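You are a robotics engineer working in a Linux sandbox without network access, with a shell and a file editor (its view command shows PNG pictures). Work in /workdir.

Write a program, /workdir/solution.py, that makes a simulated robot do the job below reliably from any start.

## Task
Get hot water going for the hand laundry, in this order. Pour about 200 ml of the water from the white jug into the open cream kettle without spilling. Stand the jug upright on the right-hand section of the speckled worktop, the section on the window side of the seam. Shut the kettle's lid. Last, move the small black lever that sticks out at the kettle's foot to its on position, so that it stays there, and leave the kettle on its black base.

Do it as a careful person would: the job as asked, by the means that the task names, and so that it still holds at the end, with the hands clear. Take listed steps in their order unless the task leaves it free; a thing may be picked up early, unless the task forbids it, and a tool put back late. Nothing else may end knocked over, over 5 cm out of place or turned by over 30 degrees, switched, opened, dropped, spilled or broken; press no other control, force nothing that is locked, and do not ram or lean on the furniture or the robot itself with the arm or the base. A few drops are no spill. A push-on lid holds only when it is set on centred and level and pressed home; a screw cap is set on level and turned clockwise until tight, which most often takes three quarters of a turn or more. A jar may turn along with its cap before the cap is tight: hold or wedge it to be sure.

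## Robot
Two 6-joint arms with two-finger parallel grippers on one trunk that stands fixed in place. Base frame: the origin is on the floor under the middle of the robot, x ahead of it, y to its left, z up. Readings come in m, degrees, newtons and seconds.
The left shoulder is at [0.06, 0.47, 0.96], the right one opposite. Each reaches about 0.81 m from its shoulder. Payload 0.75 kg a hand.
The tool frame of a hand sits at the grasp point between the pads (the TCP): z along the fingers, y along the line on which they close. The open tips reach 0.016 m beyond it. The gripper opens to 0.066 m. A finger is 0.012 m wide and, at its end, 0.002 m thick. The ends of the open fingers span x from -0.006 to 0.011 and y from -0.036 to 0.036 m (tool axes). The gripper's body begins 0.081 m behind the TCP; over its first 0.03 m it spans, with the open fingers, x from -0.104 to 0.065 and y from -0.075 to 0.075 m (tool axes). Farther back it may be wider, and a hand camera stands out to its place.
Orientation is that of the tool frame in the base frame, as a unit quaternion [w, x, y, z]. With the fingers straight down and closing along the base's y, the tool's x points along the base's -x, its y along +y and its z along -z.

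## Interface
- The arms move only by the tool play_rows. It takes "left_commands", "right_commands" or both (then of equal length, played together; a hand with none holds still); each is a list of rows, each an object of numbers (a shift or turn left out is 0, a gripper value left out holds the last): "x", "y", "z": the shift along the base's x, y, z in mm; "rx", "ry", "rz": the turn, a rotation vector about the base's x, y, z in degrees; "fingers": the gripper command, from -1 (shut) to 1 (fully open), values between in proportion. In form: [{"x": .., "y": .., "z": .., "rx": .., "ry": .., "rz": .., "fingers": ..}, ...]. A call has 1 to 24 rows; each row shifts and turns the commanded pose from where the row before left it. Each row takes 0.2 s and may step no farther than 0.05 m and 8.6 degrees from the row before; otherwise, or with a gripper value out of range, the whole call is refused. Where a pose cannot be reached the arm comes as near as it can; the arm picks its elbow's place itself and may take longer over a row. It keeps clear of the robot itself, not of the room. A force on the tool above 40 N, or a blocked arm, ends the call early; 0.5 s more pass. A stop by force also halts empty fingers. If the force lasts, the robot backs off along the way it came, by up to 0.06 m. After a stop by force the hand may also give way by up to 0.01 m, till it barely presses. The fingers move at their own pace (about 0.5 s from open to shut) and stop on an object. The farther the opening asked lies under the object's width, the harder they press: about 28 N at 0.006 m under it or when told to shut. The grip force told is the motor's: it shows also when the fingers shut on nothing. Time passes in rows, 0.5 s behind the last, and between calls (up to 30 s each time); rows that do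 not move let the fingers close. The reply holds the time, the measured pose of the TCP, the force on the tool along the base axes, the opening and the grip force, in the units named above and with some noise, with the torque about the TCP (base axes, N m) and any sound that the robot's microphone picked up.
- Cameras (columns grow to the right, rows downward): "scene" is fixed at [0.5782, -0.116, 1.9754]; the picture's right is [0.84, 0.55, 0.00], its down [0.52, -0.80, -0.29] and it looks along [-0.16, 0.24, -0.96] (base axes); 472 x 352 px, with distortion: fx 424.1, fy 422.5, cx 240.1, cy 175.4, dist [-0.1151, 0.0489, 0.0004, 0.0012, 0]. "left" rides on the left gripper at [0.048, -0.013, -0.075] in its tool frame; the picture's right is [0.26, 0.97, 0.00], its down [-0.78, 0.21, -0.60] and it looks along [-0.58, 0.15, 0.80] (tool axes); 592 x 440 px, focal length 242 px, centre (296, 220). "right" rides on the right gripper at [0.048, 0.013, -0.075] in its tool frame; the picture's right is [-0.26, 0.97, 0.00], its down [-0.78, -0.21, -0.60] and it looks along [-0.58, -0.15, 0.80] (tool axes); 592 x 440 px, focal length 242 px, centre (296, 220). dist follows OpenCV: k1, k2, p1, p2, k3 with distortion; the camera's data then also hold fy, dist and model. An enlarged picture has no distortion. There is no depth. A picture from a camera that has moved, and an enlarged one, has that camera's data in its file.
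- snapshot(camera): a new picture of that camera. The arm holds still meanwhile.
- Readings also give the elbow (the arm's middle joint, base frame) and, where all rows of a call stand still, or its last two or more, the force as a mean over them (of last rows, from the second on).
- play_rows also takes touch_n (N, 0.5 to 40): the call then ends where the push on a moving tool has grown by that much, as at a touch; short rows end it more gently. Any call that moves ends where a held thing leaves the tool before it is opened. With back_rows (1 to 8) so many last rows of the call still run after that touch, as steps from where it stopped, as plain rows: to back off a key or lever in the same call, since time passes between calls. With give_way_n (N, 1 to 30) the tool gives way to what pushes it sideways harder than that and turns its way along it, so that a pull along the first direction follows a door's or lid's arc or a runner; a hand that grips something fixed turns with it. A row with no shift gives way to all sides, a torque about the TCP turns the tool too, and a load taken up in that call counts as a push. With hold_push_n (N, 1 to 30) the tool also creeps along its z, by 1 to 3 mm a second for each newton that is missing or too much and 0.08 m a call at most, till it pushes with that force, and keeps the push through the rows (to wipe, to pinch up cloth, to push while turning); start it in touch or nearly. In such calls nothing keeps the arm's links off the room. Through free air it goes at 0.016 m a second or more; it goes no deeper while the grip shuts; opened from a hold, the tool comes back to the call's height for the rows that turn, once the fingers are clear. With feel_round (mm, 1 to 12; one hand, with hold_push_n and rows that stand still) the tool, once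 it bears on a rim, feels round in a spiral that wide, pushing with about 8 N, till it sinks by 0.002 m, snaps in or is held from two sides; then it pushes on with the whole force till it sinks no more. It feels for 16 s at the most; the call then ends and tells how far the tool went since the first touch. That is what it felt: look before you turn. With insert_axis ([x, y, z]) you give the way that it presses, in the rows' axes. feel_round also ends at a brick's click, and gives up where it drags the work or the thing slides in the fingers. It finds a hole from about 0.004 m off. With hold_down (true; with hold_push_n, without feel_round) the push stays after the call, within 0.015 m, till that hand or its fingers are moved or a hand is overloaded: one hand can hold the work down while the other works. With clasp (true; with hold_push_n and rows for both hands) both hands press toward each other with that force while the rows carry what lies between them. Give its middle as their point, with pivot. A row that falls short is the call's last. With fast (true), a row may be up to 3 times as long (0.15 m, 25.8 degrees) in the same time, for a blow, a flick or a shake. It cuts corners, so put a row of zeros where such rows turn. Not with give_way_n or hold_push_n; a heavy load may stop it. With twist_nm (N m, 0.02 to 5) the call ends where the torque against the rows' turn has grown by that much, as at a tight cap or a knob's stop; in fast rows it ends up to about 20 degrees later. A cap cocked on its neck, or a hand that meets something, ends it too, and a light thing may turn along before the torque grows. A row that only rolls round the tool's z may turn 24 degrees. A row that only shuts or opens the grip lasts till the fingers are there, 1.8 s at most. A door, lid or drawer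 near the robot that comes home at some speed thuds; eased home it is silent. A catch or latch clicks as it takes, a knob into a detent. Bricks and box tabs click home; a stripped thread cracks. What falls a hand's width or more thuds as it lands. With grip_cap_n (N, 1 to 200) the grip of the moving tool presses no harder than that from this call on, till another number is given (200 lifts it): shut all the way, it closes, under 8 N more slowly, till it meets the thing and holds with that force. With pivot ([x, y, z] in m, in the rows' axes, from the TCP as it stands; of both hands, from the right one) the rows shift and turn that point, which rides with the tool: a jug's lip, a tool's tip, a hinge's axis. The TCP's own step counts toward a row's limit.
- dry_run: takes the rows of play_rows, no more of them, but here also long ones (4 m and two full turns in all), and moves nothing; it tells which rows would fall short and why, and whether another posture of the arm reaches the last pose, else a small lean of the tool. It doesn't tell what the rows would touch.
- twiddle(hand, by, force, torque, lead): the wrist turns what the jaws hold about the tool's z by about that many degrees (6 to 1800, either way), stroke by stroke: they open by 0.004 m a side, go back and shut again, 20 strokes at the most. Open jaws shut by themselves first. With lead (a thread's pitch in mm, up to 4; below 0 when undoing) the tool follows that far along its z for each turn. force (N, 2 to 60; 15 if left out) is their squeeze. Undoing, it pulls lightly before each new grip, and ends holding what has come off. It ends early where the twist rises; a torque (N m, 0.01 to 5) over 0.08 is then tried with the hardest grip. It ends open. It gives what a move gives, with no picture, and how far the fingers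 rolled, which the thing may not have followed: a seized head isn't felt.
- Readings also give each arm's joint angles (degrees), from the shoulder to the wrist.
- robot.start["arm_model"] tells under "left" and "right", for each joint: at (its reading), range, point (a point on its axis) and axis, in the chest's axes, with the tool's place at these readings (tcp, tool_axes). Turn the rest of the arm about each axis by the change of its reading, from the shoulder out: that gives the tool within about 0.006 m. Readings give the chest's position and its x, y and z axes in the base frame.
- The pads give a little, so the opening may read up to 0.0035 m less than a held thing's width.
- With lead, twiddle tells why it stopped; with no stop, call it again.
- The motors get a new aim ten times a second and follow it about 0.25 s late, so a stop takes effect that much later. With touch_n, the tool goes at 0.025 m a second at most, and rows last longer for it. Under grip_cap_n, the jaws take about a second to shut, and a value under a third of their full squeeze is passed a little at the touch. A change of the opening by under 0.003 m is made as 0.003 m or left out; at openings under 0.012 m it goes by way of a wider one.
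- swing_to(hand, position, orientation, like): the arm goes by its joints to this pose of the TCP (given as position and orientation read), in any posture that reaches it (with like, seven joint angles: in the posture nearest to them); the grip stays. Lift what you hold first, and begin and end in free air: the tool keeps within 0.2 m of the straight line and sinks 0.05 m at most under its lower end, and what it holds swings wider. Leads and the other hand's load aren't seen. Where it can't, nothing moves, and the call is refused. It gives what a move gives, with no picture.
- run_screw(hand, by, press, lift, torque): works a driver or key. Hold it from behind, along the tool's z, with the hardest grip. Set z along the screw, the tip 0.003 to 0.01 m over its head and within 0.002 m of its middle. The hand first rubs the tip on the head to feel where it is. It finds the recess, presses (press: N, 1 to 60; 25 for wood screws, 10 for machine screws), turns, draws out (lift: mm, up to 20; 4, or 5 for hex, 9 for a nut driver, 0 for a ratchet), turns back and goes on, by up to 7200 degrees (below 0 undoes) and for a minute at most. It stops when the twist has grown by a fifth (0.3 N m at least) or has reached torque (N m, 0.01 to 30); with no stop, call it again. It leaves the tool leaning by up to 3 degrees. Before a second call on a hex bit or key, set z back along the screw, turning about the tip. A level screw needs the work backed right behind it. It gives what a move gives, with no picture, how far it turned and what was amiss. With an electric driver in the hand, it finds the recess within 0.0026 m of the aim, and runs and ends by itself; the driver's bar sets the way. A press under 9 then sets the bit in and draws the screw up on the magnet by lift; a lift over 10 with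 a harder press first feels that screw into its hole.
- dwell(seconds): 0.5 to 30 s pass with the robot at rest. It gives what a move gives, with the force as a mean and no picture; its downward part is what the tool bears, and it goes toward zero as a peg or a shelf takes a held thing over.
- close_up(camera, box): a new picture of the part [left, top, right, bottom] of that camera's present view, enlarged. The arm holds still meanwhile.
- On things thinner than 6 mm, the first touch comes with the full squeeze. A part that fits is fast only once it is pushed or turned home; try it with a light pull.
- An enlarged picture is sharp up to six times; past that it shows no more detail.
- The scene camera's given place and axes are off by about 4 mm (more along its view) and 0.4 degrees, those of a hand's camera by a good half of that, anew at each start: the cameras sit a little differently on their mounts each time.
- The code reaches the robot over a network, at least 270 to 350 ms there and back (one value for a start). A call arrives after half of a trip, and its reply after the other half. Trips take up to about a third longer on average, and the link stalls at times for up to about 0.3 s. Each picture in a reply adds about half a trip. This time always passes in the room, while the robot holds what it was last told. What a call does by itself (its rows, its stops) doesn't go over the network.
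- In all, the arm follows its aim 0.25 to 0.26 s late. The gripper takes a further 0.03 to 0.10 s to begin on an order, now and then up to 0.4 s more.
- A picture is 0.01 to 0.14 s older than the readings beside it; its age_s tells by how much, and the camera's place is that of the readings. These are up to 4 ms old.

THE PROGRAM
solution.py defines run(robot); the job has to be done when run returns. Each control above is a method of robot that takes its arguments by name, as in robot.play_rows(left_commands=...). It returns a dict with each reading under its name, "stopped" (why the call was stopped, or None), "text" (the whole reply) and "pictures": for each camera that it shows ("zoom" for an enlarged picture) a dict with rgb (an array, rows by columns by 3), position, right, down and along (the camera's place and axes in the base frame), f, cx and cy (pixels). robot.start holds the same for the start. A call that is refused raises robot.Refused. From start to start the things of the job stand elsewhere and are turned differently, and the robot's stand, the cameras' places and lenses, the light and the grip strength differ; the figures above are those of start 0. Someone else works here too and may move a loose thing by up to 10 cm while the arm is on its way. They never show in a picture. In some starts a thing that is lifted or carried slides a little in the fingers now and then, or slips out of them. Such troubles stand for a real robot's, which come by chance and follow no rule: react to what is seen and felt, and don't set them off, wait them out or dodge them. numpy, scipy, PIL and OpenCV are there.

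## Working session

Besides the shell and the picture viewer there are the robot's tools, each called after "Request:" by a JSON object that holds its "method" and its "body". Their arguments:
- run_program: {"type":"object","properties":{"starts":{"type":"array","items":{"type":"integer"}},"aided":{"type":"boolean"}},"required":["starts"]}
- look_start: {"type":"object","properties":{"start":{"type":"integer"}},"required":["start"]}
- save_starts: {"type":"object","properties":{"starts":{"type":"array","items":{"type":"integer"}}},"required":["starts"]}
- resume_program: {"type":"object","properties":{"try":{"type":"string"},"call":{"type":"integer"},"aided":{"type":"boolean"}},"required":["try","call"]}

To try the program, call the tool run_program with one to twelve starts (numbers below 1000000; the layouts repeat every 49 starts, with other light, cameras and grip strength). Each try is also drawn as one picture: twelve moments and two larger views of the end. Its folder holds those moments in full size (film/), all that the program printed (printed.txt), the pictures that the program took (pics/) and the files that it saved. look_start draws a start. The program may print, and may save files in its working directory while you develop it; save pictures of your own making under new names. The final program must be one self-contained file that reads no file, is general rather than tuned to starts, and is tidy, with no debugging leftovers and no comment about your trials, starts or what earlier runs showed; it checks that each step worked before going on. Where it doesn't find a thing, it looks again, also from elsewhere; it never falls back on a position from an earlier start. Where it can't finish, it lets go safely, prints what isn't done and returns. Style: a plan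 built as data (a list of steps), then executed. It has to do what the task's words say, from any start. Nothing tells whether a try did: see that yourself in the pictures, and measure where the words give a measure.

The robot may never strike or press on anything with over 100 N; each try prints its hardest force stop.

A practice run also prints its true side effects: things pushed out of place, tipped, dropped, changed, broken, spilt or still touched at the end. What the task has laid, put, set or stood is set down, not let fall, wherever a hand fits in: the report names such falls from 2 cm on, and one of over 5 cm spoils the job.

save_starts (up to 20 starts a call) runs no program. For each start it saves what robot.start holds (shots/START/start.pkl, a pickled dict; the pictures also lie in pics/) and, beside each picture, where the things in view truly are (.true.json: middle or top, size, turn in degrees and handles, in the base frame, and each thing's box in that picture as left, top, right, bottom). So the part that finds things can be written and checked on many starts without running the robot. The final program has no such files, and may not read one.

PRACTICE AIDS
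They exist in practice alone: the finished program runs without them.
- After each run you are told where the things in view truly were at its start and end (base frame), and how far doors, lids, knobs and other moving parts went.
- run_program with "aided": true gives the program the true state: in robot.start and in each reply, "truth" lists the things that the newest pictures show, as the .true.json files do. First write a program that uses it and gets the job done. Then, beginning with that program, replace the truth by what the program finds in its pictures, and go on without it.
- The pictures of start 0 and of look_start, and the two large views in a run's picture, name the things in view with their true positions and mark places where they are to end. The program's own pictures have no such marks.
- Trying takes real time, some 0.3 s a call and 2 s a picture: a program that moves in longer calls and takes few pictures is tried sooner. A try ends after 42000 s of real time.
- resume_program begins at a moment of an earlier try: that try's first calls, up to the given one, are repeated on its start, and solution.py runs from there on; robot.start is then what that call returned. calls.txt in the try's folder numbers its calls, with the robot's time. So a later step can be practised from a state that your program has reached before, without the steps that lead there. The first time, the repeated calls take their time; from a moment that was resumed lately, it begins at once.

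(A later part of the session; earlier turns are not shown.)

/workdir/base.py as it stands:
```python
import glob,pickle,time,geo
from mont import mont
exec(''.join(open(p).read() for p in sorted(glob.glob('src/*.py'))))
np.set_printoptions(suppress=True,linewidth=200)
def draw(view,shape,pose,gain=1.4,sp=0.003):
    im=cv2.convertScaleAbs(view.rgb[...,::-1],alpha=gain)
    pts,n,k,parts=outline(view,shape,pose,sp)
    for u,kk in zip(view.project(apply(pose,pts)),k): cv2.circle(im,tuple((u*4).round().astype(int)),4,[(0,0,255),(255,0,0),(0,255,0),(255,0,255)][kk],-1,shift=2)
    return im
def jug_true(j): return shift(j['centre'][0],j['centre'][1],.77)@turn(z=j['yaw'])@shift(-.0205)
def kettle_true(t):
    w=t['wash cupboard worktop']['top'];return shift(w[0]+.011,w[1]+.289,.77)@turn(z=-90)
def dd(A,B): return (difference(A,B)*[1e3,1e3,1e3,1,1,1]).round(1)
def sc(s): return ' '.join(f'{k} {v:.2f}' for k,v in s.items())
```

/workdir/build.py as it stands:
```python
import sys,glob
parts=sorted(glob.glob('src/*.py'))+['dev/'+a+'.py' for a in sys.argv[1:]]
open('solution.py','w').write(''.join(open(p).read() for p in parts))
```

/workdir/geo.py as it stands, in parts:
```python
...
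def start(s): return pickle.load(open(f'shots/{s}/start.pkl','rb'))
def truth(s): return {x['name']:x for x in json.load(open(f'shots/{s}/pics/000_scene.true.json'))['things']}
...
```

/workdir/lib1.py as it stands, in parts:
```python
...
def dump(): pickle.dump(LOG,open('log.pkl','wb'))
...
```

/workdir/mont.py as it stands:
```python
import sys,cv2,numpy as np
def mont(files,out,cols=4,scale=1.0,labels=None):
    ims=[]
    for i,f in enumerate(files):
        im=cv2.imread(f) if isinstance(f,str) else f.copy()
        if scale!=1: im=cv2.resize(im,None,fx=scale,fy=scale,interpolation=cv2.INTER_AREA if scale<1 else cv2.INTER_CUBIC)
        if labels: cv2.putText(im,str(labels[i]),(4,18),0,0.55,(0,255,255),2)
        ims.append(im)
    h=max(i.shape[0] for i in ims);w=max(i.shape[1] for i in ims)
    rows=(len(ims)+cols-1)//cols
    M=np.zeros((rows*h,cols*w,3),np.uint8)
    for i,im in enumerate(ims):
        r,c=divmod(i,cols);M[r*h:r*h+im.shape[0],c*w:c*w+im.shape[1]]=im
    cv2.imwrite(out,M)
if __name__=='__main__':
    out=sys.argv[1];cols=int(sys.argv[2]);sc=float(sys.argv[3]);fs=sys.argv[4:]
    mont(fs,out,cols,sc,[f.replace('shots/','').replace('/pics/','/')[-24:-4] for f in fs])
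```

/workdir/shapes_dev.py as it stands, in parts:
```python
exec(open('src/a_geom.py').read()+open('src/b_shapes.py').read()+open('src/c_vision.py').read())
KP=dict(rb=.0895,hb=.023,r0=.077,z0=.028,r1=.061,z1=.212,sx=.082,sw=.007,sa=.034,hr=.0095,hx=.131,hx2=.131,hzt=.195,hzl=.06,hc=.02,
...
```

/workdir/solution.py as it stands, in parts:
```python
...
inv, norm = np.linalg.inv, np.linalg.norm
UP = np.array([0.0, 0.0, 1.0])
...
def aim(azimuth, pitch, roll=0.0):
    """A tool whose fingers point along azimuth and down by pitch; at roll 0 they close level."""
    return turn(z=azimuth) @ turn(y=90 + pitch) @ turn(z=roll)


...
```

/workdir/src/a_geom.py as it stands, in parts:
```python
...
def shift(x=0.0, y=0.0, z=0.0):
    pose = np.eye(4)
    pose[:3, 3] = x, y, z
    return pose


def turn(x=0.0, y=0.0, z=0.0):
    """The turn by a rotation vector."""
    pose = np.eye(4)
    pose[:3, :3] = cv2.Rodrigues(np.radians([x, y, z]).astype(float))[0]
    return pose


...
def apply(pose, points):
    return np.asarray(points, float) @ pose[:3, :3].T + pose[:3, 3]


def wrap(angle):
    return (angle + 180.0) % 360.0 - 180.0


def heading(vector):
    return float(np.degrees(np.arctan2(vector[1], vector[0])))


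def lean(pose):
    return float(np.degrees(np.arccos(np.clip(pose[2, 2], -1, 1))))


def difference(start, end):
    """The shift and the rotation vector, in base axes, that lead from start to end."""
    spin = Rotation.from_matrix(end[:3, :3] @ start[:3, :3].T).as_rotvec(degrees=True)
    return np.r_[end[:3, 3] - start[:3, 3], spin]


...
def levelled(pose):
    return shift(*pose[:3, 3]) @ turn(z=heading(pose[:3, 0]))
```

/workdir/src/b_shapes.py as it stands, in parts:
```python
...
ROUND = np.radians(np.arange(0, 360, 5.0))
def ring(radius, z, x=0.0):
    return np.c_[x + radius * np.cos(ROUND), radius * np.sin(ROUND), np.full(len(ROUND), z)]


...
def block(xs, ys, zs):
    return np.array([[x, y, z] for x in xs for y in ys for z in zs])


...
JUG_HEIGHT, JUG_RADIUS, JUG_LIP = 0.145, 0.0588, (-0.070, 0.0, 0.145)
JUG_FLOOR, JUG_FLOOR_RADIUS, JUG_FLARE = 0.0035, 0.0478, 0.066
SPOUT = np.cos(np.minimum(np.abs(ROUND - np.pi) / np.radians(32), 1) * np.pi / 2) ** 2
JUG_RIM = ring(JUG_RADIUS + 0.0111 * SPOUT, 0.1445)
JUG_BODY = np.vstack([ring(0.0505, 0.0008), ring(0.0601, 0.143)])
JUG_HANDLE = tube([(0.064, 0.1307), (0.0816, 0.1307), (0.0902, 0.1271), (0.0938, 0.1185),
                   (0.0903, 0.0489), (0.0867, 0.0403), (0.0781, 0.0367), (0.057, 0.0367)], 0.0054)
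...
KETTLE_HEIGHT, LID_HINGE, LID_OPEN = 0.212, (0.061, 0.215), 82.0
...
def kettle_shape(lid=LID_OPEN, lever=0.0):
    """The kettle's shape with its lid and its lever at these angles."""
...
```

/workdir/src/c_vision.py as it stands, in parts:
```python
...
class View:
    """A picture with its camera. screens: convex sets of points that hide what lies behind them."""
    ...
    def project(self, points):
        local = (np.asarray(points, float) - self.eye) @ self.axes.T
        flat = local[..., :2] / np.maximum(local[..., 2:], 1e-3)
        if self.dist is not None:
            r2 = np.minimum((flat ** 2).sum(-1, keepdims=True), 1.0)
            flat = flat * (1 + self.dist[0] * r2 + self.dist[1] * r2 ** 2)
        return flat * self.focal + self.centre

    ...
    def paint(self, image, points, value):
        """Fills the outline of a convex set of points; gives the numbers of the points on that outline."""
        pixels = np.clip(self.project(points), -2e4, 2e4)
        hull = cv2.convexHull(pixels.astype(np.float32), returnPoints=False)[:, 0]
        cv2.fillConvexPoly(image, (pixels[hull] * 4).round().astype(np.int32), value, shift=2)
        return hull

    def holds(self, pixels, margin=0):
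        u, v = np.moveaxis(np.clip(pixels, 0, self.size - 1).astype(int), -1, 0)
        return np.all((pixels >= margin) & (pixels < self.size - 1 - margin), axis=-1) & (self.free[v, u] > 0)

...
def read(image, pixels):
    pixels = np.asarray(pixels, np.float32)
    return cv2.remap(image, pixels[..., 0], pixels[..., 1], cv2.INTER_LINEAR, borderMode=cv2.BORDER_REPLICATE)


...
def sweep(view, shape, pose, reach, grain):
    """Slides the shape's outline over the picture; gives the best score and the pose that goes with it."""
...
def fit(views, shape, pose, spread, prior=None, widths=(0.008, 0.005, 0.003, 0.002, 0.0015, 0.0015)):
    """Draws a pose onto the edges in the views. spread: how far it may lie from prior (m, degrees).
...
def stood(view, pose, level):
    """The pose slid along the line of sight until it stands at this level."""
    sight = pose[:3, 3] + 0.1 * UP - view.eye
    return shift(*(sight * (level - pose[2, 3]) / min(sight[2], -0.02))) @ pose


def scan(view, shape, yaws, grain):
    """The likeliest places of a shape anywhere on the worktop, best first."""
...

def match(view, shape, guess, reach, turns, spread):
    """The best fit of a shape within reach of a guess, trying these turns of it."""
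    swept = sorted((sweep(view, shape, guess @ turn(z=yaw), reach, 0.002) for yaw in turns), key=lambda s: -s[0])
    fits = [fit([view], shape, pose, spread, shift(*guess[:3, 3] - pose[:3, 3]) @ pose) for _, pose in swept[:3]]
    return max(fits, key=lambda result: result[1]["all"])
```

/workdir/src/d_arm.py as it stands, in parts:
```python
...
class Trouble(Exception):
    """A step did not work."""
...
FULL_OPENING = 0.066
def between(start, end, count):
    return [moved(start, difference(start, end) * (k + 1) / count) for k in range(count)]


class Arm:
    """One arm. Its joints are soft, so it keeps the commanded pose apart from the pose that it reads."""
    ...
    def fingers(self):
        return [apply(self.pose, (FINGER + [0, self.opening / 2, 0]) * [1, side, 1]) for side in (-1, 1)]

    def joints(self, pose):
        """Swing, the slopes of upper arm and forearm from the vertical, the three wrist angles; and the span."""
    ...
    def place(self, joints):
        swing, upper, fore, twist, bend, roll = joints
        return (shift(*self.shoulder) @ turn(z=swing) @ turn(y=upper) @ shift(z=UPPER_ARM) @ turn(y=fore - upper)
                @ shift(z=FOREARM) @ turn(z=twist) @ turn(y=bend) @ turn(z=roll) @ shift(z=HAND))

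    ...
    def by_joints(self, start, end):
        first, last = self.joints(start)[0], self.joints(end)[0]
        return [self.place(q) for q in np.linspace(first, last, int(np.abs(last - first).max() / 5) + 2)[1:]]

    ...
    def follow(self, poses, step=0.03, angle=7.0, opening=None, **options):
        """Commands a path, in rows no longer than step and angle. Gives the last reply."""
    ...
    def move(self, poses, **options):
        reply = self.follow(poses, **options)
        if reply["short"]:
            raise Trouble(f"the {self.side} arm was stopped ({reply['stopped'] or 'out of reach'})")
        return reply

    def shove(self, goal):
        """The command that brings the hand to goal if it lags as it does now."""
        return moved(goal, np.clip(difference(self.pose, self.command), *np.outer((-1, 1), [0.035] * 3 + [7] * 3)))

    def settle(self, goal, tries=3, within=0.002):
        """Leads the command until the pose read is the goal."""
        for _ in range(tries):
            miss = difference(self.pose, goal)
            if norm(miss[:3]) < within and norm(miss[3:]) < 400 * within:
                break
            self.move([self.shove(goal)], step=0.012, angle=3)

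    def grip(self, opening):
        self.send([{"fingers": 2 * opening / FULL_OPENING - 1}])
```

```bash
cd /workdir; cat > src/e_measure.py <<'E'


# ---------------------------------------------------------------- water and worktop

def water_level(view, jug):
    """The height at which the far wall inside the jug turns darker and greener, or None."""
    eye = apply(inv(jug), view.eye)
    heights = np.arange(0.0, 0.1, 0.00025)
    wall = np.stack([ring(JUG_FLOOR_RADIUS + JUG_FLARE * h, h) for h in heights])
    wall = wall[:, np.cos(ROUND - np.radians(heading(eye))) < -0.6]
    at_rim = wall + (eye - wall) * (JUG_HEIGHT - wall[..., 2:]) / (eye[2] - wall[..., 2:])
    pixels = view.project(apply(jug, wall))
    seen = (norm(at_rim[..., :2], axis=-1) < 0.054) & view.holds(pixels)
    colour = np.log(read(cv2.GaussianBlur(view.rgb.astype(np.float32), (0, 0), 1.0), pixels) + 12)
    signal = colour.mean(-1) + 2 * (colour[..., 0] - colour[..., 1])
    rise = np.tanh(cv2.Sobel(cv2.GaussianBlur(signal, (1, 0), 0, sigmaY=2.5), -1, 0, 1) / 0.3)
    score = (rise * seen).sum(1) / np.maximum(seen.sum(1), 8)
    return float(heights[score.argmax()]) if score.max() > 0.25 else None


def volume(level):
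    """The millilitres in the jug at a level."""
    low, high = (JUG_FLOOR_RADIUS + JUG_FLARE * h for h in (JUG_FLOOR, level))
    return 1e6 * np.pi * (level - JUG_FLOOR) * (low * low + low * high + high * high) / 3


def tilt_that_leaves(millilitres):
    """The tilt at which the jug keeps this much water below its lip."""
    x, z = np.meshgrid(np.arange(-0.06, 0.06, 0.0005), np.arange(JUG_FLOOR, JUG_HEIGHT, 0.0005))
    cells = 0.5 * np.sqrt(np.maximum((JUG_FLOOR_RADIUS + JUG_FLARE * z) ** 2 - x ** 2, 0))
    wet_until = np.degrees(np.arctan2(JUG_HEIGHT - z, x + JUG_POURING_RADIUS))
    tilts = np.arange(86, 20, -0.5)
    return float(np.interp(millilitres, [cells[wet_until > tilt].sum() for tilt in tilts], tilts))


class Worktop:
    """The worktop's front edge, its seam, and what lies about on it, from one picture."""
    XS, YS = np.arange(0.12, 0.70, 0.002), np.arange(-0.40, 0.45, 0.002)

    def __init__(self, view, things):
        self.grid = np.stack(np.meshgrid(self.XS, self.YS, [WORKTOP], indexing="ij"), -1)[:, :, 0]
        pixels = view.project(self.grid)
        clear = view.free.copy()
        for points in things:
            view.paint(clear, points, 0)
        seen = view.holds(pixels) & (read(clear, pixels) > 0)
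        colour = np.log(read(view.rgb, pixels).astype(np.float32) + 12)
        light = colour.mean(-1)
        bare = light > np.percentile(light[seen], 80) - 0.7
        greenness = colour[..., 1] - colour[..., 0]
        bare &= np.abs(greenness - np.median(greenness[seen & bare])) < 0.15
        self.cluttered = seen & ~bare
        edges = (np.roll(bare & seen, -3, 0) & np.roll(self.cluttered, 3, 0)).sum(1)[3:-3]
        front = 3 + int(cv2.blur(edges.astype(np.float32), (1, 5)).argmax())
        sides = np.minimum(np.roll(light, 4, 1), np.roll(light, -4, 1))
        line = (sides - light > 0.08) & seen & np.roll(bare, 4, 1) & np.roll(bare, -4, 1)
        votes = cv2.dilate(line[front:front + 120].astype(np.uint8), np.ones((1, 3))).sum(0)
        self.front, self.seam = self.XS[front], self.YS[votes.argmax()]
        self.found = edges.max() > 100 and votes.max() > 35

    def clutter(self, place, radius):
        return float(self.cluttered[norm(self.grid[..., :2] - place, axis=-1) < radius].mean())

    def bears(self, place, margin):
        """Whether a place is on the right-hand section, this far from the seam and the front edge."""
        return place[0] > self.front + margin and place[1] < self.seam - margin
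E
sed -i 's/^JUG_FLOOR, JUG_FLOOR_RADIUS, JUG_FLARE = 0.0035, 0.0478, 0.066/JUG_FLOOR, JUG_FLOOR_RADIUS, JUG_FLARE, JUG_POURING_RADIUS = 0.0035, 0.0478, 0.066, 0.058/' src/b_shapes.py
cat >> src/b_shapes.py <<'E'


JUG_BULK = np.vstack([JUG_BODY, JUG_RIM] + JUG_HANDLE)
KETTLE_BULK = np.vstack([points for _, _, points in kettle_shape()(UP)[0]])
E
cat > t10.py <<'E'
from base import *
print([(v,round(tilt_that_leaves(v),1)) for v in(300,250,100,80,60,40,20)],volume(.04))
for s in range(40):
    T=geo.truth(s);v=View(geo.start(s)['pictures']['scene']);K=kettle_true(T);t=time.time()
    c=scan(v,kettle_shape(),range(0,360,30),0.005);t1=time.time()-t
    R=[match(v,kettle_shape(),p,0.02,range(-30,31,10),[.03,.03,.01,.4,.4,20]) for p in c[:2]]
    P,S=max(R,key=lambda r:r[1]['all'])
    W=Worktop(v,[apply(P,KETTLE_BULK)]);w=T['wash cupboard worktop']['top']
    print(s,'%.1f'%t1,[int(norm(dd(K,p)[:2])) for p in c[:3]],dd(K,P)[[0,1,2,5]],'%.2f'%S['all'],W.found,round((W.front-w[0]+.265)*1e3),round((W.seam-w[1]-.226)*1e3))
E
python t10.py
```

```text
[(300, 63.7), (250, 66.3), (100, 75.2), (80, 76.7), (60, 78.3), (40, 80.1), (20, 82.2)] 278.02642420726244
0 2.5 [14, 595, 598] [ 6.1 12.8 -6.4 -0.3] 0.86 True -4 12
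1 2.4 [10, 600, 64] [ 8.1  0.3 -9.3 -0.9] 0.95 True -2 -2
2 2.4 [8, 491, 51] [  8.3   6.3 -10.4  -0.7] 0.91 True -6 4
3 2.5 [4, 391, 57] [ 0.8  4.  -7.8 -0.4] 0.52 True -10 2
4 2.4 [2, 612, 602] [ -3.2  -0.1 -19.6   0.1] 0.65 True -10 -6
5 2.5 [5, 279, 208] [  3.2   9.6 -15.1   0.1] 0.95 True -14 4
6 2.4 [609, 18, 383] [ 5.3 -3.  -5.5 -0.8] 0.89 True -8 0
7 2.5 [7, 277, 203] [-7.8  6.  -7.6 -0.4] 0.94 True -22 6
8 2.3 [1, 60, 609] [-4.6 -1.5 -8.6 -0.2] 0.95 True -14 -4
9 2.4 [2, 633, 176] [ 1.6  4.9 -9.8 -0.2] 0.91 True -14 2
10 2.3 [5, 286, 421] [ -9.2  15.4 -20.5   0.2] 0.94 True -18 6
11 2.4 [10, 379, 314] [ 17.1  15.8 -16.   -0.2] 0.88 True -6 12
12 2.4 [16, 631, 182] [ -1.7  -3.3 -14.4  -0.1] 0.94 True -18 -8
13 2.4 [18, 609, 242] [ 7.1  6.9  5.5 -0.6] 0.91 True -10 10
14 2.4 [2, 599, 72] [ -7.5   3.1 -12.7   0.1] 0.95 True -18 -2
15 2.4 [2, 192, 496] [ 1.5  4.8 -7.1 -0.4] 0.92 True -12 4
16 2.4 [7, 371, 424] [  3.4   1.  -14.1  -0. ] 0.76 True -4 -4
17 2.4 [6, 176, 560] [-1.   7.1 -0.7 -0.1] 0.83 True -16 8
18 2.4 [6, 312, 273] [-1.3 11.6 -7.1  0.2] 0.89 True -14 10
19 2.6 [11, 163, 627] [ -9.2  16.5 -12.3  -0.1] 0.92 True -24 14
20 2.4 [7, 296, 151] [ 3.2 13.9 -9.8 -0.1] 0.90 True -12 14
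21 2.3 [5, 61, 376] [ 2.5  1.1 -9.5 -0.2] 0.91 True -8 4
22 2.3 [4, 396, 317] [ 0.8 -1.  -8.6  0.3] 0.68 True -10 -2
23 2.4 [3, 62, 614] [-2.4  2.4 -8.7 -0.5] 0.91 True -14 2
24 2.4 [11, 214, 635] [  0.6 -14.9 -10.8   0.1] 0.60 True -8 -18
25 2.4 [6, 306, 163] [ 2.7  4.  -9.1  0.2] 0.53 True -6 2
26 2.3 [17, 305, 146] [ -4.2  -5.4 -12.3  -0.8] 0.86 True -22 -4
27 2.3 [3, 260, 641] [ 0.2  2.  -8.   0.1] 0.93 True -14 0
28 2.3 [8, 299, 614] [ -2.8   5.5 -11.9   0. ] 0.91 True -18 2
29 2.2 [10, 616, 604] [  1.    2.6 -10.3  -0.1] 0.91 True -8 2
30 2.2 [5, 293, 213] [-2.   5.4 -6.7 -0.2] 0.90 True -18 8
31 2.3 [4, 430, 54] [  3.   -3.1 -12.1  -0.1] 0.95 True -4 -6
32 2.3 [9, 403, 61] [ 3.8 -2.4 -4.9 -0.3] 0.93 True -8 -2
33 2.3 [3, 364, 316] [ 4.9  4.2 -2.   0.1] 0.89 True -8 4
34 2.4 [11, 611, 610] [  0.3  -5.9 -14.5  -0.2] 0.95 True -8 -10
35 2.4 [2, 619, 178] [  7.5   8.8 -11.8  -0.6] 0.90 True -6 4
36 2.3 [3, 408, 159] [  2.8   5.5 -14.   -0.4] 0.93 True -12 2
37 2.4 [7, 283, 602] [  0.7   3.6 -15.7  -0.6] 0.91 True -18 2
38 2.4 [9, 610, 307] [-4.1 -1.8 -5.9 -0.1] 0.89 True -20 0
39 2.5 [7, 167, 625] [-7.   9.5 -4.9 -0. ] 0.95 True -20 8
```

```bash
cd /workdir; python - <<'E'
s=open('src/e_measure.py').read()
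s=s.replace("self.front, self.seam = self.XS[front], self.YS[votes.argmax()]","self.front, self.seam = self.XS[front] + 0.01, self.YS[votes.argmax()]")
open('src/e_measure.py','w').write(s)
s=open('src/c_vision.py').read()
s=s[:s.index('def match')]+'''def match(view, shape, guess, reach, turns, spread, depths=(0.0,)):
    """The best fit of a shape within reach of a guess, starting from these turns and depths."""
    sight = guess[:3, 3] + 0.1 * UP - view.eye
    grain = 0.002 if len(depths) == 1 else 0.003
    swept = [sweep(view, shape, shift(*depth * sight / norm(sight)) @ guess @ turn(z=yaw), reach, grain)
             for yaw, depth in product(turns, depths)]
    swept.sort(key=lambda entry: -entry[0])
    fits = [fit([view], shape, pose, spread, shift(*guess[:3, 3] - pose[:3, 3]) @ pose) for _, pose in swept[:3]]
    return max(fits, key=lambda result: result[1]["all"])
'''
open('src/c_vision.py','w').write(s)
E
cat > src/f_job.py <<'E'


# ---------------------------------------------------------------- the job

WANTED_ML, SHORT_ML = 200.0, 22.0
SCENE_SPREAD, HAND_SPREAD = [0.03, 0.03, 0.01, 0.4, 0.4, 20], [0.03, 0.03, 0.03, 4, 4, 15]
HANDLE_GRASP = shift(0.092, 0, 0.100) @ aim(250, 20) @ shift(z=0.005)
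HANDLE_HEADING, POUR_HEADING = 110.0, -50.0
HAND_BALLS = np.array([[x, side * y, z, radius] for side in (-1, 1) for x, y, z, radius in (
    (0, 0.025, 0, 0.018), (0, 0.04, -0.045, 0.035), (-0.055, 0.03, -0.125, 0.052), (0.02, 0.03, -0.12, 0.05),
    (0, 0, -0.2, 0.06))])


def back(pose, distance):
    return pose @ shift(z=-distance)


def rim_pinch(side, way, pitch):
    """The tool, in the jug's frame, with one finger inside the wall and one outside."""
    return (turn(z=side) @ shift(0.058, 0, JUG_HEIGHT - 0.016) @ turn(y=3.8) @ aim(way, pitch)
            @ shift(z=0.016 / np.sin(np.radians(pitch)) - 0.016))


def slide_path(start, place, angle):
    """A standing jug's poses as it is drawn to a place and, a little later, turned by angle."""
    return [shift(*min(1, t / 0.6) * (place - start[:2, 3])) @ start @ turn(z=angle * max(0, (t - 0.2) / 0.8))
            for t in np.linspace(0, 1, 16)]


class Job:
    def __init__(self, robot):
        self.robot = robot
        self.left, self.right = Arm(robot, "left"), Arm(robot, "right")
        self.arms = {"left": self.left, "right": self.right}
        self.first_views = {camera: View(robot.start["pictures"][camera]) for camera in ("scene", "left", "right")}
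        self.first_poses = {side: arm.pose for side, arm in self.arms.items()}
        self.kettle = self.jug = self.worktop = self.spot = None
        self.holder = self.hold = None
        self.first_ml = self.now_ml = None
        self.tilt_trim = 0.0

    # ------------------------------------------------------------ looking

    def view(self, camera, around=None, margin=0.0):
        """A new picture; with around, enlarged to hold these points."""
        screens = self.arms[camera].fingers() if camera in self.arms else ()
        if around is not None:
            points = np.vstack([around + d for d in margin * np.vstack([np.eye(3), -np.eye(3)])])
            if camera in self.arms:
                points = apply(self.first_poses[camera] @ inv(self.arms[camera].pose), points)
            first = self.first_views[camera]
            pixels = np.clip(first.project(points), 0, first.size)
            low, high = pixels.min(0), pixels.max(0)
            half = first.size / 2 * np.clip(((high - low) / first.size).max(), 1 / 6, 1)
            middle = np.clip((low + high) / 2, half, first.size - half)
            if half[0] < 0.45 * first.size[0]:
                box = [int(v) for v in np.r_[middle - half, middle + half]]
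                return View(self.robot.close_up(camera=camera, box=box)["pictures"]["zoom"], screens)
        return View(self.robot.snapshot(camera=camera)["pictures"][camera], screens)

    def sight(self, camera, shape, bulk, guess, turns=(-12, 0, 12), least=0.55):
        """The pose of a thing near a guess, as that camera sees it, or None."""
        view = self.view(camera, apply(guess, bulk), 0.025)
        if camera == "scene":
            pose, shares = match(view, shape, guess, 0.03, turns, SCENE_SPREAD)
        else:
            pose, shares = match(view, shape, guess, 0.04, turns, HAND_SPREAD, (-0.02, 0, 0.02))
        self.last_view = view
        return pose if shares["all"] > least else None

    def lookouts(self):
        """The cameras in turn, each brought to where it overlooks the worktop."""
        yield "scene"
        for side, y, azimuth in (("right", -0.25, 45), ("left", 0.25, -30), ("right", -0.2, 20), ("left", 0.4, -20)):
            arm = self.arms[side]
            self.travel(arm, shift(0.32, y, 1.13) @ aim(azimuth, 68), FULL_OPENING)
            yield side
            self.travel(arm, arm.rest)

    def search(self, name, rough_shape, yaws, grain, shape, bulk, turns, least, region):
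        """Finds a thing that stands anywhere on the worktop."""
        for camera in self.lookouts():
            view = self.view(camera, region if camera == "scene" else None)
            spread = SCENE_SPREAD if camera == "scene" else HAND_SPREAD
            fits = [match(view, shape, place, 0.02, turns, spread) for place in scan(view, rough_shape, yaws, grain)]
            for guess, _ in sorted(fits, key=lambda result: -result[1]["all"])[:2]:
                pose = self.sight(camera, shape, bulk, guess, turns, least)
                if pose is not None and lean(pose) < 12 and abs(pose[2, 3] - WORKTOP) < 0.05:
                    return levelled(shift(z=WORKTOP - pose[2, 3]) @ pose if camera != "scene"
                                    else stood(view, pose, WORKTOP))
        raise Trouble(f"the {name} is not seen standing on the worktop")

    # ------------------------------------------------------------ moving

    def gap(self, pose, jug=None):
        """How far a hand at this pose keeps from the worktop, the kettle, what stands behind it, and a jug."""
        balls, radii = apply(pose, HAND_BALLS[:, :3]), HAND_BALLS[:, 3]
        gaps = [balls[:, 2] - WORKTOP - 0.01]
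        posts = [(jug, 0, 0.065, JUG_HEIGHT), (jug, 0.085, 0.015, 0.137)] if jug is not None else []
        if self.kettle is not None:
            posts += [(self.kettle, 0, 0.075, KETTLE_HEIGHT), (self.kettle, 0.115, 0.025, KETTLE_HEIGHT),
                      (self.kettle, 0.055, 0.055, 0.33)]
            behind = balls[:, 0] - self.kettle[0, 3]
            gaps += [0.13 - behind, np.maximum(0.05 - behind, WORKTOP + 0.59 - balls[:, 2])]
        for thing, x, radius, height in posts:
            out = norm(balls[:, :2] - apply(thing, [x, 0, 0])[:2], axis=1) - radius
            up = balls[:, 2] - WORKTOP - height
            gaps.append(np.hypot(np.maximum(out, 0), np.maximum(up, 0)) + np.minimum(np.maximum(out, up), 0))
        return float(np.min(np.array(gaps) - radii))

    def travel(self, arm, goal, opening=None):
        """Takes an empty hand to a pose by a way that keeps off the things."""
        start = arm.command
        if norm(difference(start, goal) / ([0.002] * 3 + [1] * 3)) < 1 and opening is None:
            return
        wanted = min(0.035, self.gap(start, self.jug), self.gap(goal, self.jug)) - 0.003
        ways = []
        for rise, home in product((0, 0.04, 0.09, 0.15), ([], [arm.rest])):
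            first, last = (shift(z=rise * 0.7) @ back(pose, rise * 0.7) for pose in (start, goal))
            stops = [first] + home + [last]
            path = between(start, first, 3 * bool(rise))
            path += [pose for a, b in zip(stops, stops[1:]) for pose in arm.by_joints(a, b)]
            path += between(last, goal, 3 * bool(rise))
            if not rise or min(arm.ease(first), arm.ease(last)) > -0.1:
                ways.append((min(wanted, *(self.gap(pose, self.jug) for pose in path)), -len(path), path))
        gap, _, path = max(ways, key=lambda way: way[:2])
        if gap < min(wanted, 0.01):
            raise Trouble(f"the {arm.side} arm finds no free way")
        arm.move(path, step=0.04, angle=8, opening=opening)

    def park(self, *arms):
        for arm in arms:
            self.travel(arm, arm.rest)

    def close_in(self, arm, grasp, opening, stand_offs):
        """Brings the fingers to a grasp on the jug, looking again on the way. Gives the jug as the hand saw it."""
        self.travel(arm, back(self.jug @ grasp, stand_offs[0]), opening)
        seen = self.jug
        for number, distance in enumerate(stand_offs):
            if number:
                arm.move([arm.shove(back(seen @ grasp, distance))], step=0.02)
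            again = self.sight(arm.side, jug_shape, JUG_BULK, seen)
            if again is None or norm(difference(seen, again)[:2]) > (0.025 if number else 0.05):
                arm.move([back(arm.command, 0.05)])
                raise Trouble("the jug is not where it was")
            seen = again
        arm.settle(back(seen @ grasp, stand_offs[-1]), 2, 0.003)
        arm.move([arm.shove(back(seen @ grasp, 0.012))], step=0.012)
        arm.settle(seen @ grasp)
        return seen

    def seize(self, arm, seen):
        arm.grip(0)
        self.holder, self.hold = arm, inv(levelled(seen)) @ arm.pose
        self.foot_level = seen[2, 3]

    def set_down(self, place):
        """Lowers the held jug until the worktop bears it, lets go and draws the hand back."""
        arm = self.holder
        goal = shift(z=self.foot_level - place[2, 3]) @ place @ self.hold
        arm.move([arm.shove(shift(z=0.018) @ goal)], step=0.012, angle=4)
        heights = [arm.pose[2, 3]]
        while len(heights) < 16 and heights[-1] > goal[2, 3] - 0.012:
            if arm.follow([shift(z=-0.005) @ arm.command], step=0.003)["short"]:
                break
            heights.append(arm.pose[2, 3])
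            if len(heights) > 3 and heights[-4] - heights[-1] < 0.005 and heights[-1] < goal[2, 3] + 0.012:
                break
        self.let_go()
        self.jug = shift(z=WORKTOP - place[2, 3]) @ place

    def let_go(self):
        arm, self.holder = self.holder, None
        stand = arm.pose
        arm.grip(0.04)
        arm.move([arm.shove(back(stand, 0.02))], step=0.01)
        arm.move([back(arm.command, 0.07)], step=0.02)

    # ------------------------------------------------------------ steps

    def find_kettle(self):
        self.park(self.left, self.right)
        self.kettle = self.search("kettle", kettle_shape(), range(0, 360, 30), 0.005, kettle_shape(), KETTLE_BULK,
                                  range(-30, 31, 10), 0.42, None)

    def find_jug(self):
        self.park(self.left, self.right)
        region = apply(shift(*self.kettle[:3, 3]), block((-0.27, 0.12), (-0.52, -0.05), (0, JUG_HEIGHT)))
        self.jug = self.search("jug", round_jug_shape, [0], 0.0025, jug_shape, JUG_BULK, range(0, 360, 15), 0.66, region)
        self.park(self.left, self.right)

    def choose_spot(self):
        """A clear place for the jug, well inside the right-hand section and near both arms."""
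        for camera in self.lookouts():
            self.worktop = Worktop(self.view(camera), [apply(self.kettle, KETTLE_BULK), apply(self.jug, JUG_BULK)])
            if self.worktop.found:
                break
        else:
            raise Trouble("the worktop's seam is not seen")
        self.park(self.left, self.right)
        best = np.array([self.worktop.front + 0.14, self.worktop.seam - 0.225])
        places = [best + d for d in product(np.arange(-0.04, 0.07, 0.02), np.arange(-0.08, 0.05, 0.02))]
        place = min(places, key=lambda p: norm(p - best) + 3 * self.worktop.clutter(p, 0.105))
        self.spot = shift(*place, WORKTOP) @ turn(z=HANDLE_HEADING)

    def ready(self):
        """Whether the left hand can take the jug by its handle as it stands."""
        grasp = self.jug @ HANDLE_GRASP
        poses = [grasp, back(grasp, 0.09), shift(z=0.05) @ grasp]
        return (abs(wrap(heading(self.jug[:3, 0]) - HANDLE_HEADING)) < 35
                and min(self.left.ease(pose) for pose in poses) > 0.3
                and min(self.gap(pose) for pose in poses) > 0.015
                and self.top_view(self.left) is not None)

    def best_stroke(self):
        """The arm, the pinch on the rim and the turn that bring the jug nearest to the spot."""
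        needed = wrap(HANDLE_HEADING - heading(self.jug[:3, 0]))
        place, strokes = self.spot[:2, 3], []
        arrived = shift(*place - self.jug[:2, 3]) @ self.jug
        sides = [sign * side for sign in (-1, 1) for side in range(42, 133, 10)]
        for arm, side, way, pitch in product(self.arms.values(), sides, (-90, 90), (35, 45, 55, 65)):
            pinch = rim_pinch(side, way, pitch)
            poses = self.jug @ pinch, back(self.jug @ pinch, 0.09)
            ease = min(map(arm.ease, poses))
            if ease < 0 or min(map(self.gap, poses)) < 0.015:
                continue
            for angle in np.r_[np.linspace(needed, 0, 13), np.linspace(needed - np.sign(needed) * 360, 0, 19)[:-3]]:
                least = min(ease, arm.ease(arrived @ turn(z=angle) @ pinch))
                if least >= 0:
                    left_over = abs(wrap(needed - angle))
                    cost = (left_over + 40 * (left_over > 20) + 0.1 * abs(angle) + 0.4 * abs(pitch - 55)
                            + 40 * (1 - least) ** 2)
                    strokes.append((cost, arm, pinch, angle))
        for _, arm, pinch, angle in sorted(strokes, key=lambda stroke: stroke[0]):
            path = [pose @ pinch for pose in slide_path(self.jug, place, angle)]
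            if all(arm.ease(pose) >= 0 and self.gap(pose) > 0.015 for pose in path + [back(path[-1], 0.09)]):
                return arm, pinch, angle
        raise Trouble("no hand reaches the jug's rim")

    def present_jug(self):
        """Moves and turns the jug by its rim until its handle points toward the left hand."""
        for _ in range(5):
            if self.ready():
                return
            arm, pinch, angle = self.best_stroke()
            seen = self.close_in(arm, pinch, 0.045, (0.09,))
            self.seize(arm, seen)
            start = levelled(seen)
            path = slide_path(start, self.spot[:2, 3] + start[:2, 3] - self.jug[:2, 3], angle)
            lifted = [shift(z=0.014) @ pose @ self.hold for pose in path]
            arm.move([lifted[0]], step=0.008)
            arm.settle(lifted[0], 2, 0.004)
            lag = shift(z=arm.command[2, 3] - arm.pose[2, 3])
            arm.move([lag @ pose for pose in lifted], step=0.015, angle=5)
            self.set_down(path[-1])
            self.find_jug()
        raise Trouble("the jug's handle does not come round")

    def top_view(self, arm):
        """A pose from which a hand's camera looks down on the far wall inside the jug, or None."""
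        mouth = apply(self.jug, [0, 0, JUG_HEIGHT])
        toward = heading(mouth - arm.shoulder)
        poses = [shift(*mouth) @ aim(toward + d, pitch) @ shift(-0.018, 0, -0.095)
                 for pitch in (70, 64) for d in (0, 20, -20)]
        return next((pose for pose in poses if arm.ease(pose) > 0 and self.gap(pose, self.jug) > 0.02), None)

    def read_level(self):
        levels = []
        for arm in (self.left, self.right):
            pose = self.top_view(arm)
            if pose is None:
                continue
            self.travel(arm, pose, FULL_OPENING)
            seen = self.sight(arm.side, jug_shape, JUG_BULK, self.jug)
            level = None if seen is None else water_level(self.last_view, seen)
            levels += [] if level is None else [level]
            self.park(arm)
        if not levels:
            raise Trouble("the water in the jug is not seen")
        self.now_ml = volume(np.mean(levels))
        if self.first_ml is None:
            self.first_ml = self.now_ml

    def take_jug(self):
        arm = self.left
        seen = self.close_in(arm, HANDLE_GRASP, 0.04, (0.09, 0.045))
        self.seize(arm, seen)
        if not 0.004 < arm.opening < 0.016:
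            self.let_go()
            raise Trouble("the fingers did not close on the handle")
        arm.move([shift(z=0.055) @ arm.command], step=0.01)
        self.check_grip()

    def check_grip(self):
        if self.holder.opening < 0.004:
            self.let_go()
            raise Trouble("the jug has left the fingers")

    def pouring_pose(self, tilt):
        """The jug with its lip at the kettle's mouth, the nearer and lower the more it is tilted."""
        tilts = (0, 25, 40, 50, 60, 70, 82)
        short = np.interp(tilt, tilts, (0.115, 0.085, 0.05, 0.035, 0.026, 0.023, 0.022))
        above = np.interp(tilt, tilts, (0.04, 0.06, 0.055, 0.043, 0.032, 0.026, 0.024))
        return (shift(*self.kettle[:3, 3]) @ turn(z=POUR_HEADING) @ shift(-short, 0, KETTLE_HEIGHT + above)
                @ turn(z=180) @ turn(y=-tilt) @ shift(*np.negative(JUG_LIP)))

    def way_round(self):
        """The upright jug's poses on its way round the front of the kettle."""
        x, y = self.kettle[:2, 3]
        return [shift(x - 0.18, y - 0.2, WORKTOP + 0.08) @ turn(z=HANDLE_HEADING),
                shift(x - 0.19, y, WORKTOP + 0.12) @ turn(z=125), self.pouring_pose(0)]

    def carry(self, poses, **options):
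        self.left.move([pose @ self.hold for pose in poses], **options)
        self.check_grip()

    def watch_jug(self):
        """Sees how the jug hangs over the kettle, and corrects the hold by it. Gives whether that worked."""
        guess = self.left.pose @ inv(self.hold)
        for camera in ("right", "scene"):
            view = self.view(camera, np.vstack([apply(guess, JUG_BULK), apply(self.kettle, KETTLE_BULK)]), 0.02)
            spread, depths = (SCENE_SPREAD, (0.0,)) if camera == "scene" else (HAND_SPREAD, (-0.02, 0, 0.02))
            kettle, kettle_shares = match(view, kettle_shape(), self.kettle, 0.05, (0,), spread, depths)
            offset = kettle @ inv(self.kettle)
            jug, shares = match(view, jug_shape, offset @ guess, 0.03, (0,), HAND_SPREAD, (-0.015, 0, 0.015))
            if kettle_shares["all"] > 0.4 and shares["all"] > 0.5:
                self.hold = inv(inv(offset) @ jug) @ self.left.pose
                return True
        return False

    def pour(self):
        arm = self.left
        first = min(tilt_that_leaves(self.now_ml) - 7, 56)
        last = tilt_that_leaves(max(self.first_ml - WANTED_ML, 0)) + self.tilt_trim
        self.carry(self.way_round(), step=0.018, angle=4)
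        self.carry([self.pouring_pose(t) for t in np.linspace(0, 40, 9)], step=0.015, angle=4)
        x, y = self.kettle[:2, 3]
        self.travel(self.right, shift(x - 0.185, y - 0.215, 1.12) @ aim(62, 40), FULL_OPENING)
        if not self.watch_jug():
            raise Trouble("the jug is not seen over the kettle")
        tilt = 40
        for goal in (first, (first + last) / 2 + 2, last - 3, last):
            path = [self.pouring_pose(t) @ self.hold for t in np.linspace(tilt, goal, 5)[1:]]
            arm.move([arm.shove(pose) for pose in path], step=0.008, angle=3 if goal == first else 0.35)
            self.check_grip()
            self.watch_jug()
            tilt = goal
        arm.settle(self.pouring_pose(last) @ self.hold, 2, 0.001)
        self.robot.dwell(seconds=4)
        self.watch_jug()
        self.carry([self.pouring_pose(t) for t in np.linspace(last, 45, 8)], step=0.015, angle=4)
        self.park(self.right)
        self.carry([self.pouring_pose(t) for t in np.linspace(45, 0, 10)], step=0.015, angle=5)

    def stand_jug(self):
        self.carry(self.way_round()[::-1] + [shift(z=0.06) @ self.spot], step=0.02, angle=5)
        self.set_down(self.spot)
        self.find_jug()
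        if not self.worktop.bears(self.jug[:2, 3], 0.07):
            raise Trouble("the jug does not stand well inside the right-hand section")
E
cat > src/g_plan.py <<'E'


PLAN = [Job.find_kettle, Job.find_jug, Job.choose_spot, Job.present_jug, Job.read_level, Job.take_jug, Job.pour,
        Job.stand_jug, Job.read_level]


def run(robot):
    job = Job(robot)
    for step in PLAN:
        step(job)
E
cat > dev/log.py <<'E'

import pickle, traceback
np.set_printoptions(suppress=True, linewidth=200)
D = dict(n=0, truth={}, fits=[], calls=[], job=None)
LINES = []
def say(*a):
    LINES.append(str(D['n']) + ' ' + ' '.join(str(x) for x in a))
def dd(A, B): return (difference(A, B) * [1e3, 1e3, 1e3, 1, 1, 1]).round(1)
class Spy:
    def __init__(s, r):
        s._r = r; s.start = dict(r.start); s.Refused = r.Refused
        if not s.start.get('pictures') or len(s.start['pictures']) < 3:
            s.start['pictures'] = {c: r.snapshot(camera=c)['pictures'][c] for c in ('scene', 'left', 'right')}
        if 'left_position' not in s.start: s.start.update({k: v for k, v in r.dwell(seconds=0.5).items() if k != 'pictures'})
        D['truth'].update({t['name']: t for t in s.start.get('truth', [])})
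    def __getattr__(s, name):
        def f(**k):
            r = getattr(s._r, name)(**k); D['n'] += 1
            D['truth'].update({t['name']: t for t in r.get('truth', [])})
            if 'left_position' in r:
                ex = [l for l in r['text'].split('\n') if not l.startswith(('left_', 'right_', 'chest', 'time', 'left joints', 'right joints', 'truth'))]
                ex = [e[:220] for e in ex if e.strip() and 'mean' not in e]
                if ex or r['stopped']: say('   TEXT', r['stopped'], ex)
                D['calls'].append((D['n'], name, k, {a: b for a, b in r.items() if a != 'pictures'}))
            return r
        return f
def jug_truth():
    j = D['truth'].get('white jug')
    return j and shift(*j['centre']) @ turn(z=j['yaw']) @ turn(y=-j['tilt']) @ shift(-.0205, 0, -.0725)
_View_init = View.__init__
def _vi(s, picture, screens=()):
    _View_init(s, picture, screens); s.src = (picture, screens); s.n = D['n']
View.__init__ = _vi
_match = match
def match(view, shape, guess, *a, **k):
    P, S = _match(view, shape, guess, *a, **k)
    import sys
    caller = sys._getframe(1).f_code.co_name
    if caller not in ('search', '<listcomp>'):
        isjug = shape is jug_shape
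        j = D['truth'].get('white jug')
        D['fits'].append(dict(n=view.n, src=view.src, jug=isjug, guess=guess, args=a, pose=P, shares=S, truth=j, caller=sys._getframe(2).f_code.co_name))
        say('  match', 'jug' if isjug else 'kettle', sys._getframe(2).f_code.co_name, dd(guess, P), ' '.join(f'{k} {v:.2f}' for k, v in S.items()))
    return P, S
_wl = water_level
def water_level(v, j):
    h = _wl(v, j); say('  level', h and round(h * 1e3, 1), h and round(volume(h))); return h
def spy(cls, name, after):
    old = getattr(cls, name)
    def new(s, *a, **k):
        r = old(s, *a, **k); after(s, r, *a); return r
    new.__name__ = name
    setattr(cls, name, new)
def tj():
    j = D['truth'].get('white jug'); return j and (j['centre'], j['yaw'], j['tilt'], j['foot_top_z'])
def peek(job):
    if job.robot.start.get('truth'): job.view('scene')
    return tj()
def st(a): return f"{a.side[0]} p {(a.pose[:3,3]*1e3).round(0)} lag {dd(a.command, a.pose)} F {a.force.round(0)} w {a.opening}"
spy(Job, 'search', lambda s, r, *a: say('found', a[0], r[:3, 3].round(3), round(heading(r[:3, 0])), 'true', jug_truth() is not None and a[0] == 'jug' and dd(jug_truth(), r)))
spy(Job, 'best_stroke', lambda s, r: say('stroke', r[0].side, 'side', round(heading(r[1][:3, 3])), 'pitch', round(lean(r[1]) - 90), 'angle', round(r[2])))
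spy(Job, 'seize', lambda s, r, arm, seen: say('seized', st(arm), peek(s)))
spy(Job, 'let_go', lambda s, r: say('let go', peek(s)))
def wj(s, r):
    J = s.left.pose @ inv(s.hold); c = apply(J, [.0205, 0, .0725])
    say('watch', r, 'est', c.round(3), round(heading(J[:3, 0])), round(lean(J), 1), 'true', tj(), st(s.left))
spy(Job, 'watch_jug', wj)
_send = Arm.send
def send(s, rows, **k):
    import sys
    r = _send(s, rows, **k); f = sys._getframe(1); names = []
    while f and len(names) < 5: names.append(f.f_code.co_name); f = f.f_back
    say('      .', [n for n in names if n not in ('follow', 'move', 'new', 'run')][:2], len(rows), st(s)); return r
Arm.send = send
_init = Job.__init__
def init(s, r): _init(s, r); D['job'] = s
Job.__init__ = init
_print = print
def print(*a): say('PRINT', *a); _print(*a)
_run = run
def run(robot):
    try: _run(Spy(robot))
    except Exception as e:
        say(traceback.format_exc()); _print('EXC', repr(e))
    j = D['job']; _print('ml', j.first_ml and round(j.first_ml), j.now_ml and round(j.now_ml))
    open('dev.txt', 'w').write('\n'.join(LINES) + '\n')
    pickle.dump(dict(fits=D['fits'], calls=D['calls'], state={k: v for k, v in j.__dict__.items() if k in ('kettle', 'jug', 'spot', 'hold')}), open('log.pkl', 'wb'))
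E
cat > t11.py <<'E'
from base import *
class R: pass
for s in range(40):
    T=geo.truth(s);R.start=geo.start(s);j=Job(R);j.kettle=kettle_true(T);j.jug=jug_true(T['white jug']);w=T['wash cupboard worktop']['top']
    j.spot=shift(w[0]-.265+.14,w[1],.77)@turn(z=110);out=[];t=time.time()
    for k in range(4):
        if j.ready(): break
        a,p,ang=j.best_stroke();path=slide_path(j.jug,j.spot[:2,3],ang)
        out.append((a.side[0],round(heading(p[:3,3])),round(lean(p)-90),round(ang),round(min(a.ease(q@p) for q in path),1)));j.jug=path[-1]
    print(s,out,j.ready(),'%.1f'%(time.time()-t))
    if s in(0,1,6,10):
        j.hold=HANDLE_GRASP
        print('   ',[round(j.left.ease(p@j.hold),2) for p in [j.spot]+j.way_round()+[j.pouring_pose(t) for t in(20,40,60,82)]],[j.top_view(a) is not None for a in(j.left,j.right)],j.right.ease(shift(j.kettle[0,3]-.185,j.kettle[1,3]-.215,1.12)@aim(62,40)))
E
python t11.py | sed 's/np.float64//g'
```

```text
0 [] True 0.0
    [1.0, 1.0, (0.63), (0.11), 1.0, 1.0, 1.0, 1.0] [True, True] 0.8800422080748538
1 [('r', -80, 55, 138, (0.3))] True 0.1
    [1.0, 1.0, 1.0, (0.46), 1.0, 1.0, 1.0, (0.78)] [True, True] 1.0
2 [('l', 64, 55, 41, (0.9))] True 0.2
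3 [('l', -54, 55, -33, 1.0)] True 0.2
4 [('r', -110, 55, 112, (0.3))] True 0.2
5 [] True 0.0
6 [('l', 64, 55, -56, (0.5))] True 0.3
    [1.0, 1.0, (0.31), (-0.71), 1.0, 1.0, 1.0, 1.0] [True, True] 1.0
7 [('r', -90, 55, 127, (0.3))] True 0.2
8 [('r', -90, 55, 154, (0.3))] True 0.2
9 [('r', -110, 55, 102, (0.3))] True 0.2
10 [('r', -90, 55, 101, (0.2))] True 0.3
    [1.0, 1.0, 1.0, (-0.27), 1.0, 1.0, 1.0, 1.0] [True, True] 1.0
11 [] True 0.0
12 [('r', 110, 55, 49, (1.0))] True 0.1
13 [('r', 130, 55, 124, (0.4))] True 0.2
14 [('l', -44, 55, -39, 1.0)] True 0.2
15 [('r', -127, 45, -68, (0.0)), ('r', 134, 55, -95, (0.3))] True 0.3
16 [('r', -110, 55, 121, (0.3))] True 0.2
17 [('r', 124, 55, -107, (0.3))] True 0.2
18 [('r', 100, 55, 43, (0.9))] True 0.1
19 [('l', 44, 55, -106, (0.5))] True 0.2
20 [('l', -84, 55, -60, (0.7))] True 0.3
21 [('l', -44, 55, -53, (1.0))] True 0.2
22 [('r', 70, 55, -1, 1.0)] True 0.2
23 [('r', -120, 55, 28, (0.9))] True 0.1
24 [('l', -51, 65, -135, (0.7)), ('r', 114, 55, -52, 1.0)] True 0.4
25 [('r', -80, 55, 124, (0.3))] True 0.1
26 [('r', 94, 55, -97, (0.6))] True 0.1
27 [('r', 110, 55, 39, 1.0)] True 0.2
28 [('r', -110, 55, 33, (0.9))] True 0.1
29 [('l', 134, 55, 103, (0.5))] True 0.2
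30 [('l', 124, 55, 89, (0.5))] True 0.3
31 [('r', -110, 55, 31, 1.0)] True 0.1
32 [('r', 74, 55, -142, (0.4)), ('l', -54, 55, -29, 1.0)] True 0.4
33 [('l', -44, 55, -40, 1.0)] True 0.2
34 [('r', 104, 55, -159, (0.3))] True 0.2
35 [] True 0.0
36 [('r', -120, 55, 83, (0.3))] True 0.2
37 [('r', -100, 55, 119, (0.3))] True 0.1
38 [('r', 70, 55, -2, 1.0)] True 0.1
39 [('r', 77, 45, 29, (0.5))] True 0.1
```

```bash
cd /workdir; cat > t12.py <<'E'
from base import *
from scipy.spatial import cKDTree
class R: start=geo.start(0)
j=Job(R);j.hold=HANDLE_GRASP
J=np.vstack([ring(.0505+z*.066,z) for z in np.linspace(0,.145,15)]+[JUG_RIM])
K=np.vstack([ring(.0796-(z-.033)*.1136,z) for z in np.linspace(.03,.212,30)]+[KETTLE_BULK]);
for name,f in (('a',lambda x,y:[shift(x-.18,y-.2,.85)@turn(z=110),shift(x-.175,y-.04,.93)@turn(z=112)@turn(y=-8),shift(x-.165,y+.07,.97)@turn(z=120)@turn(y=-22),j.pouring_pose(40)]),
  ('b',lambda x,y:[shift(x-.18,y-.2,.85)@turn(z=110),shift(x-.175,y-.04,.95)@turn(z=115)@turn(y=-10),shift(x-.16,y+.08,.98)@turn(z=125)@turn(y=-25),j.pouring_pose(40)]),):
  for c in((0.57,0.277),(0.52,0.227),(0.52,0.277),(.57,.227)):
    j.kettle=shift(*c,.77)@turn(z=-90);tree=cKDTree(apply(j.kettle,K))
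    W=[p@j.hold for p in f(*c)];path=[p for a,b in zip(W,W[1:]) for p in between(a,b,4)]
    print(name,c,np.round([j.left.ease(p) for p in path],1),np.round([tree.query(apply(p@inv(j.hold),J))[0].min()*1e3 for p in path]),np.round([j.left.joints(p)[0][4] for p in path]).min(),np.round([j.left.joints(p)[1] for p in path],2).min())
print(j.pouring_pose(40)[:3,3]-j.kettle[:3,3])
E
python t12.py
```

```text
a (0.57, 0.277) [1. 1. 1. 1. 1. 1. 1. 1. 1. 1. 1. 1.] [88. 77. 59. 52. 46. 45. 47. 50. 43. 45. 42. 41.] 53.0 0.27
a (0.52, 0.227) [1. 1. 1. 1. 1. 1. 1. 1. 1. 1. 1. 1.] [88. 77. 59. 52. 46. 45. 47. 50. 43. 45. 42. 41.] 68.0 0.29
a (0.52, 0.277) [1. 1. 1. 1. 1. 1. 1. 1. 1. 1. 1. 1.] [88. 77. 59. 52. 46. 45. 47. 50. 43. 45. 42. 41.] 64.0 0.25
a (0.57, 0.227) [1. 1. 1. 1. 1. 1. 1. 1. 1. 1. 1. 1.] [88. 77. 59. 52. 46. 45. 47. 50. 43. 45. 42. 41.] 59.0 0.3
b (0.57, 0.277) [1. 1. 1. 1. 1. 1. 1. 1. 1. 1. 1. 1.] [92. 77. 59. 52. 44. 41. 40. 44. 44. 47. 44. 41.] 60.0 0.29
b (0.52, 0.227) [1. 1. 1. 1. 1. 1. 1. 1. 1. 1. 1. 1.] [92. 77. 59. 52. 44. 41. 40. 44. 44. 47. 44. 41.] 69.0 0.31
b (0.52, 0.277) [1. 1. 1. 1. 1. 1. 1. 1. 1. 1. 1. 1.] [92. 77. 59. 52. 44. 41. 40. 44. 44. 47. 44. 41.] 67.0 0.28
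b (0.57, 0.227) [1. 1. 1. 1. 1. 1. 1. 1. 1. 1. 1. 1.] [92. 77. 59. 52. 44. 41. 40. 44. 44. 47. 44. 41.] 63.0 0.33
[-0.12651816  0.15077847  0.20091869]
```

```bash
cd /workdir; python - <<'E'
s=open('src/f_job.py').read()
a=s.index('    def way_round');b=s.index('    def carry')
s=s[:a]+'''    def way_round(self):
        """The jug's poses on its way round the front of the kettle."""
        return [shift(*self.kettle[:3, 3]) @ shift(*place) @ turn(z=azimuth) @ turn(y=-tilt) for place, azimuth, tilt in (
            ((-0.18, -0.2, 0.08), 110, 0), ((-0.175, -0.04, 0.165), 112, 8), ((-0.165, 0.07, 0.21), 120, 22))]

'''+s[b:]
s=s.replace('''        tilts = (0, 25, 40, 50, 60, 70, 82)
        short = np.interp(tilt, tilts, (0.115, 0.085, 0.05, 0.035, 0.026, 0.023, 0.022))
        above = np.interp(tilt, tilts, (0.04, 0.06, 0.055, 0.043, 0.032, 0.026, 0.024))
''','''        tilts = (40, 50, 60, 70, 82)
        short = np.interp(tilt, tilts, (0.055, 0.035, 0.026, 0.023, 0.022))
        above = np.interp(tilt, tilts, (0.065, 0.045, 0.032, 0.026, 0.024))
''')
s=s.replace('''        self.carry(self.way_round(), step=0.018, angle=4)
        self.carry([self.pouring_pose(t) for t in np.linspace(0, 40, 9)], step=0.015, angle=4)
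''','''        self.carry(self.way_round() + [self.pouring_pose(40)], step=0.018, angle=4)
''')
s=s.replace('''        self.carry([self.pouring_pose(t) for t in np.linspace(last, 45, 8)], step=0.015, angle=4)
        self.park(self.right)
        self.carry([self.pouring_pose(t) for t in np.linspace(45, 0, 10)], step=0.015, angle=5)
''','''        self.carry([self.pouring_pose(t) for t in np.linspace(last, 40, 8)], step=0.015, angle=4)
        self.park(self.right)
''')
open('src/f_job.py','w').write(s)
E
python build.py log
```

```text
(no output)
```

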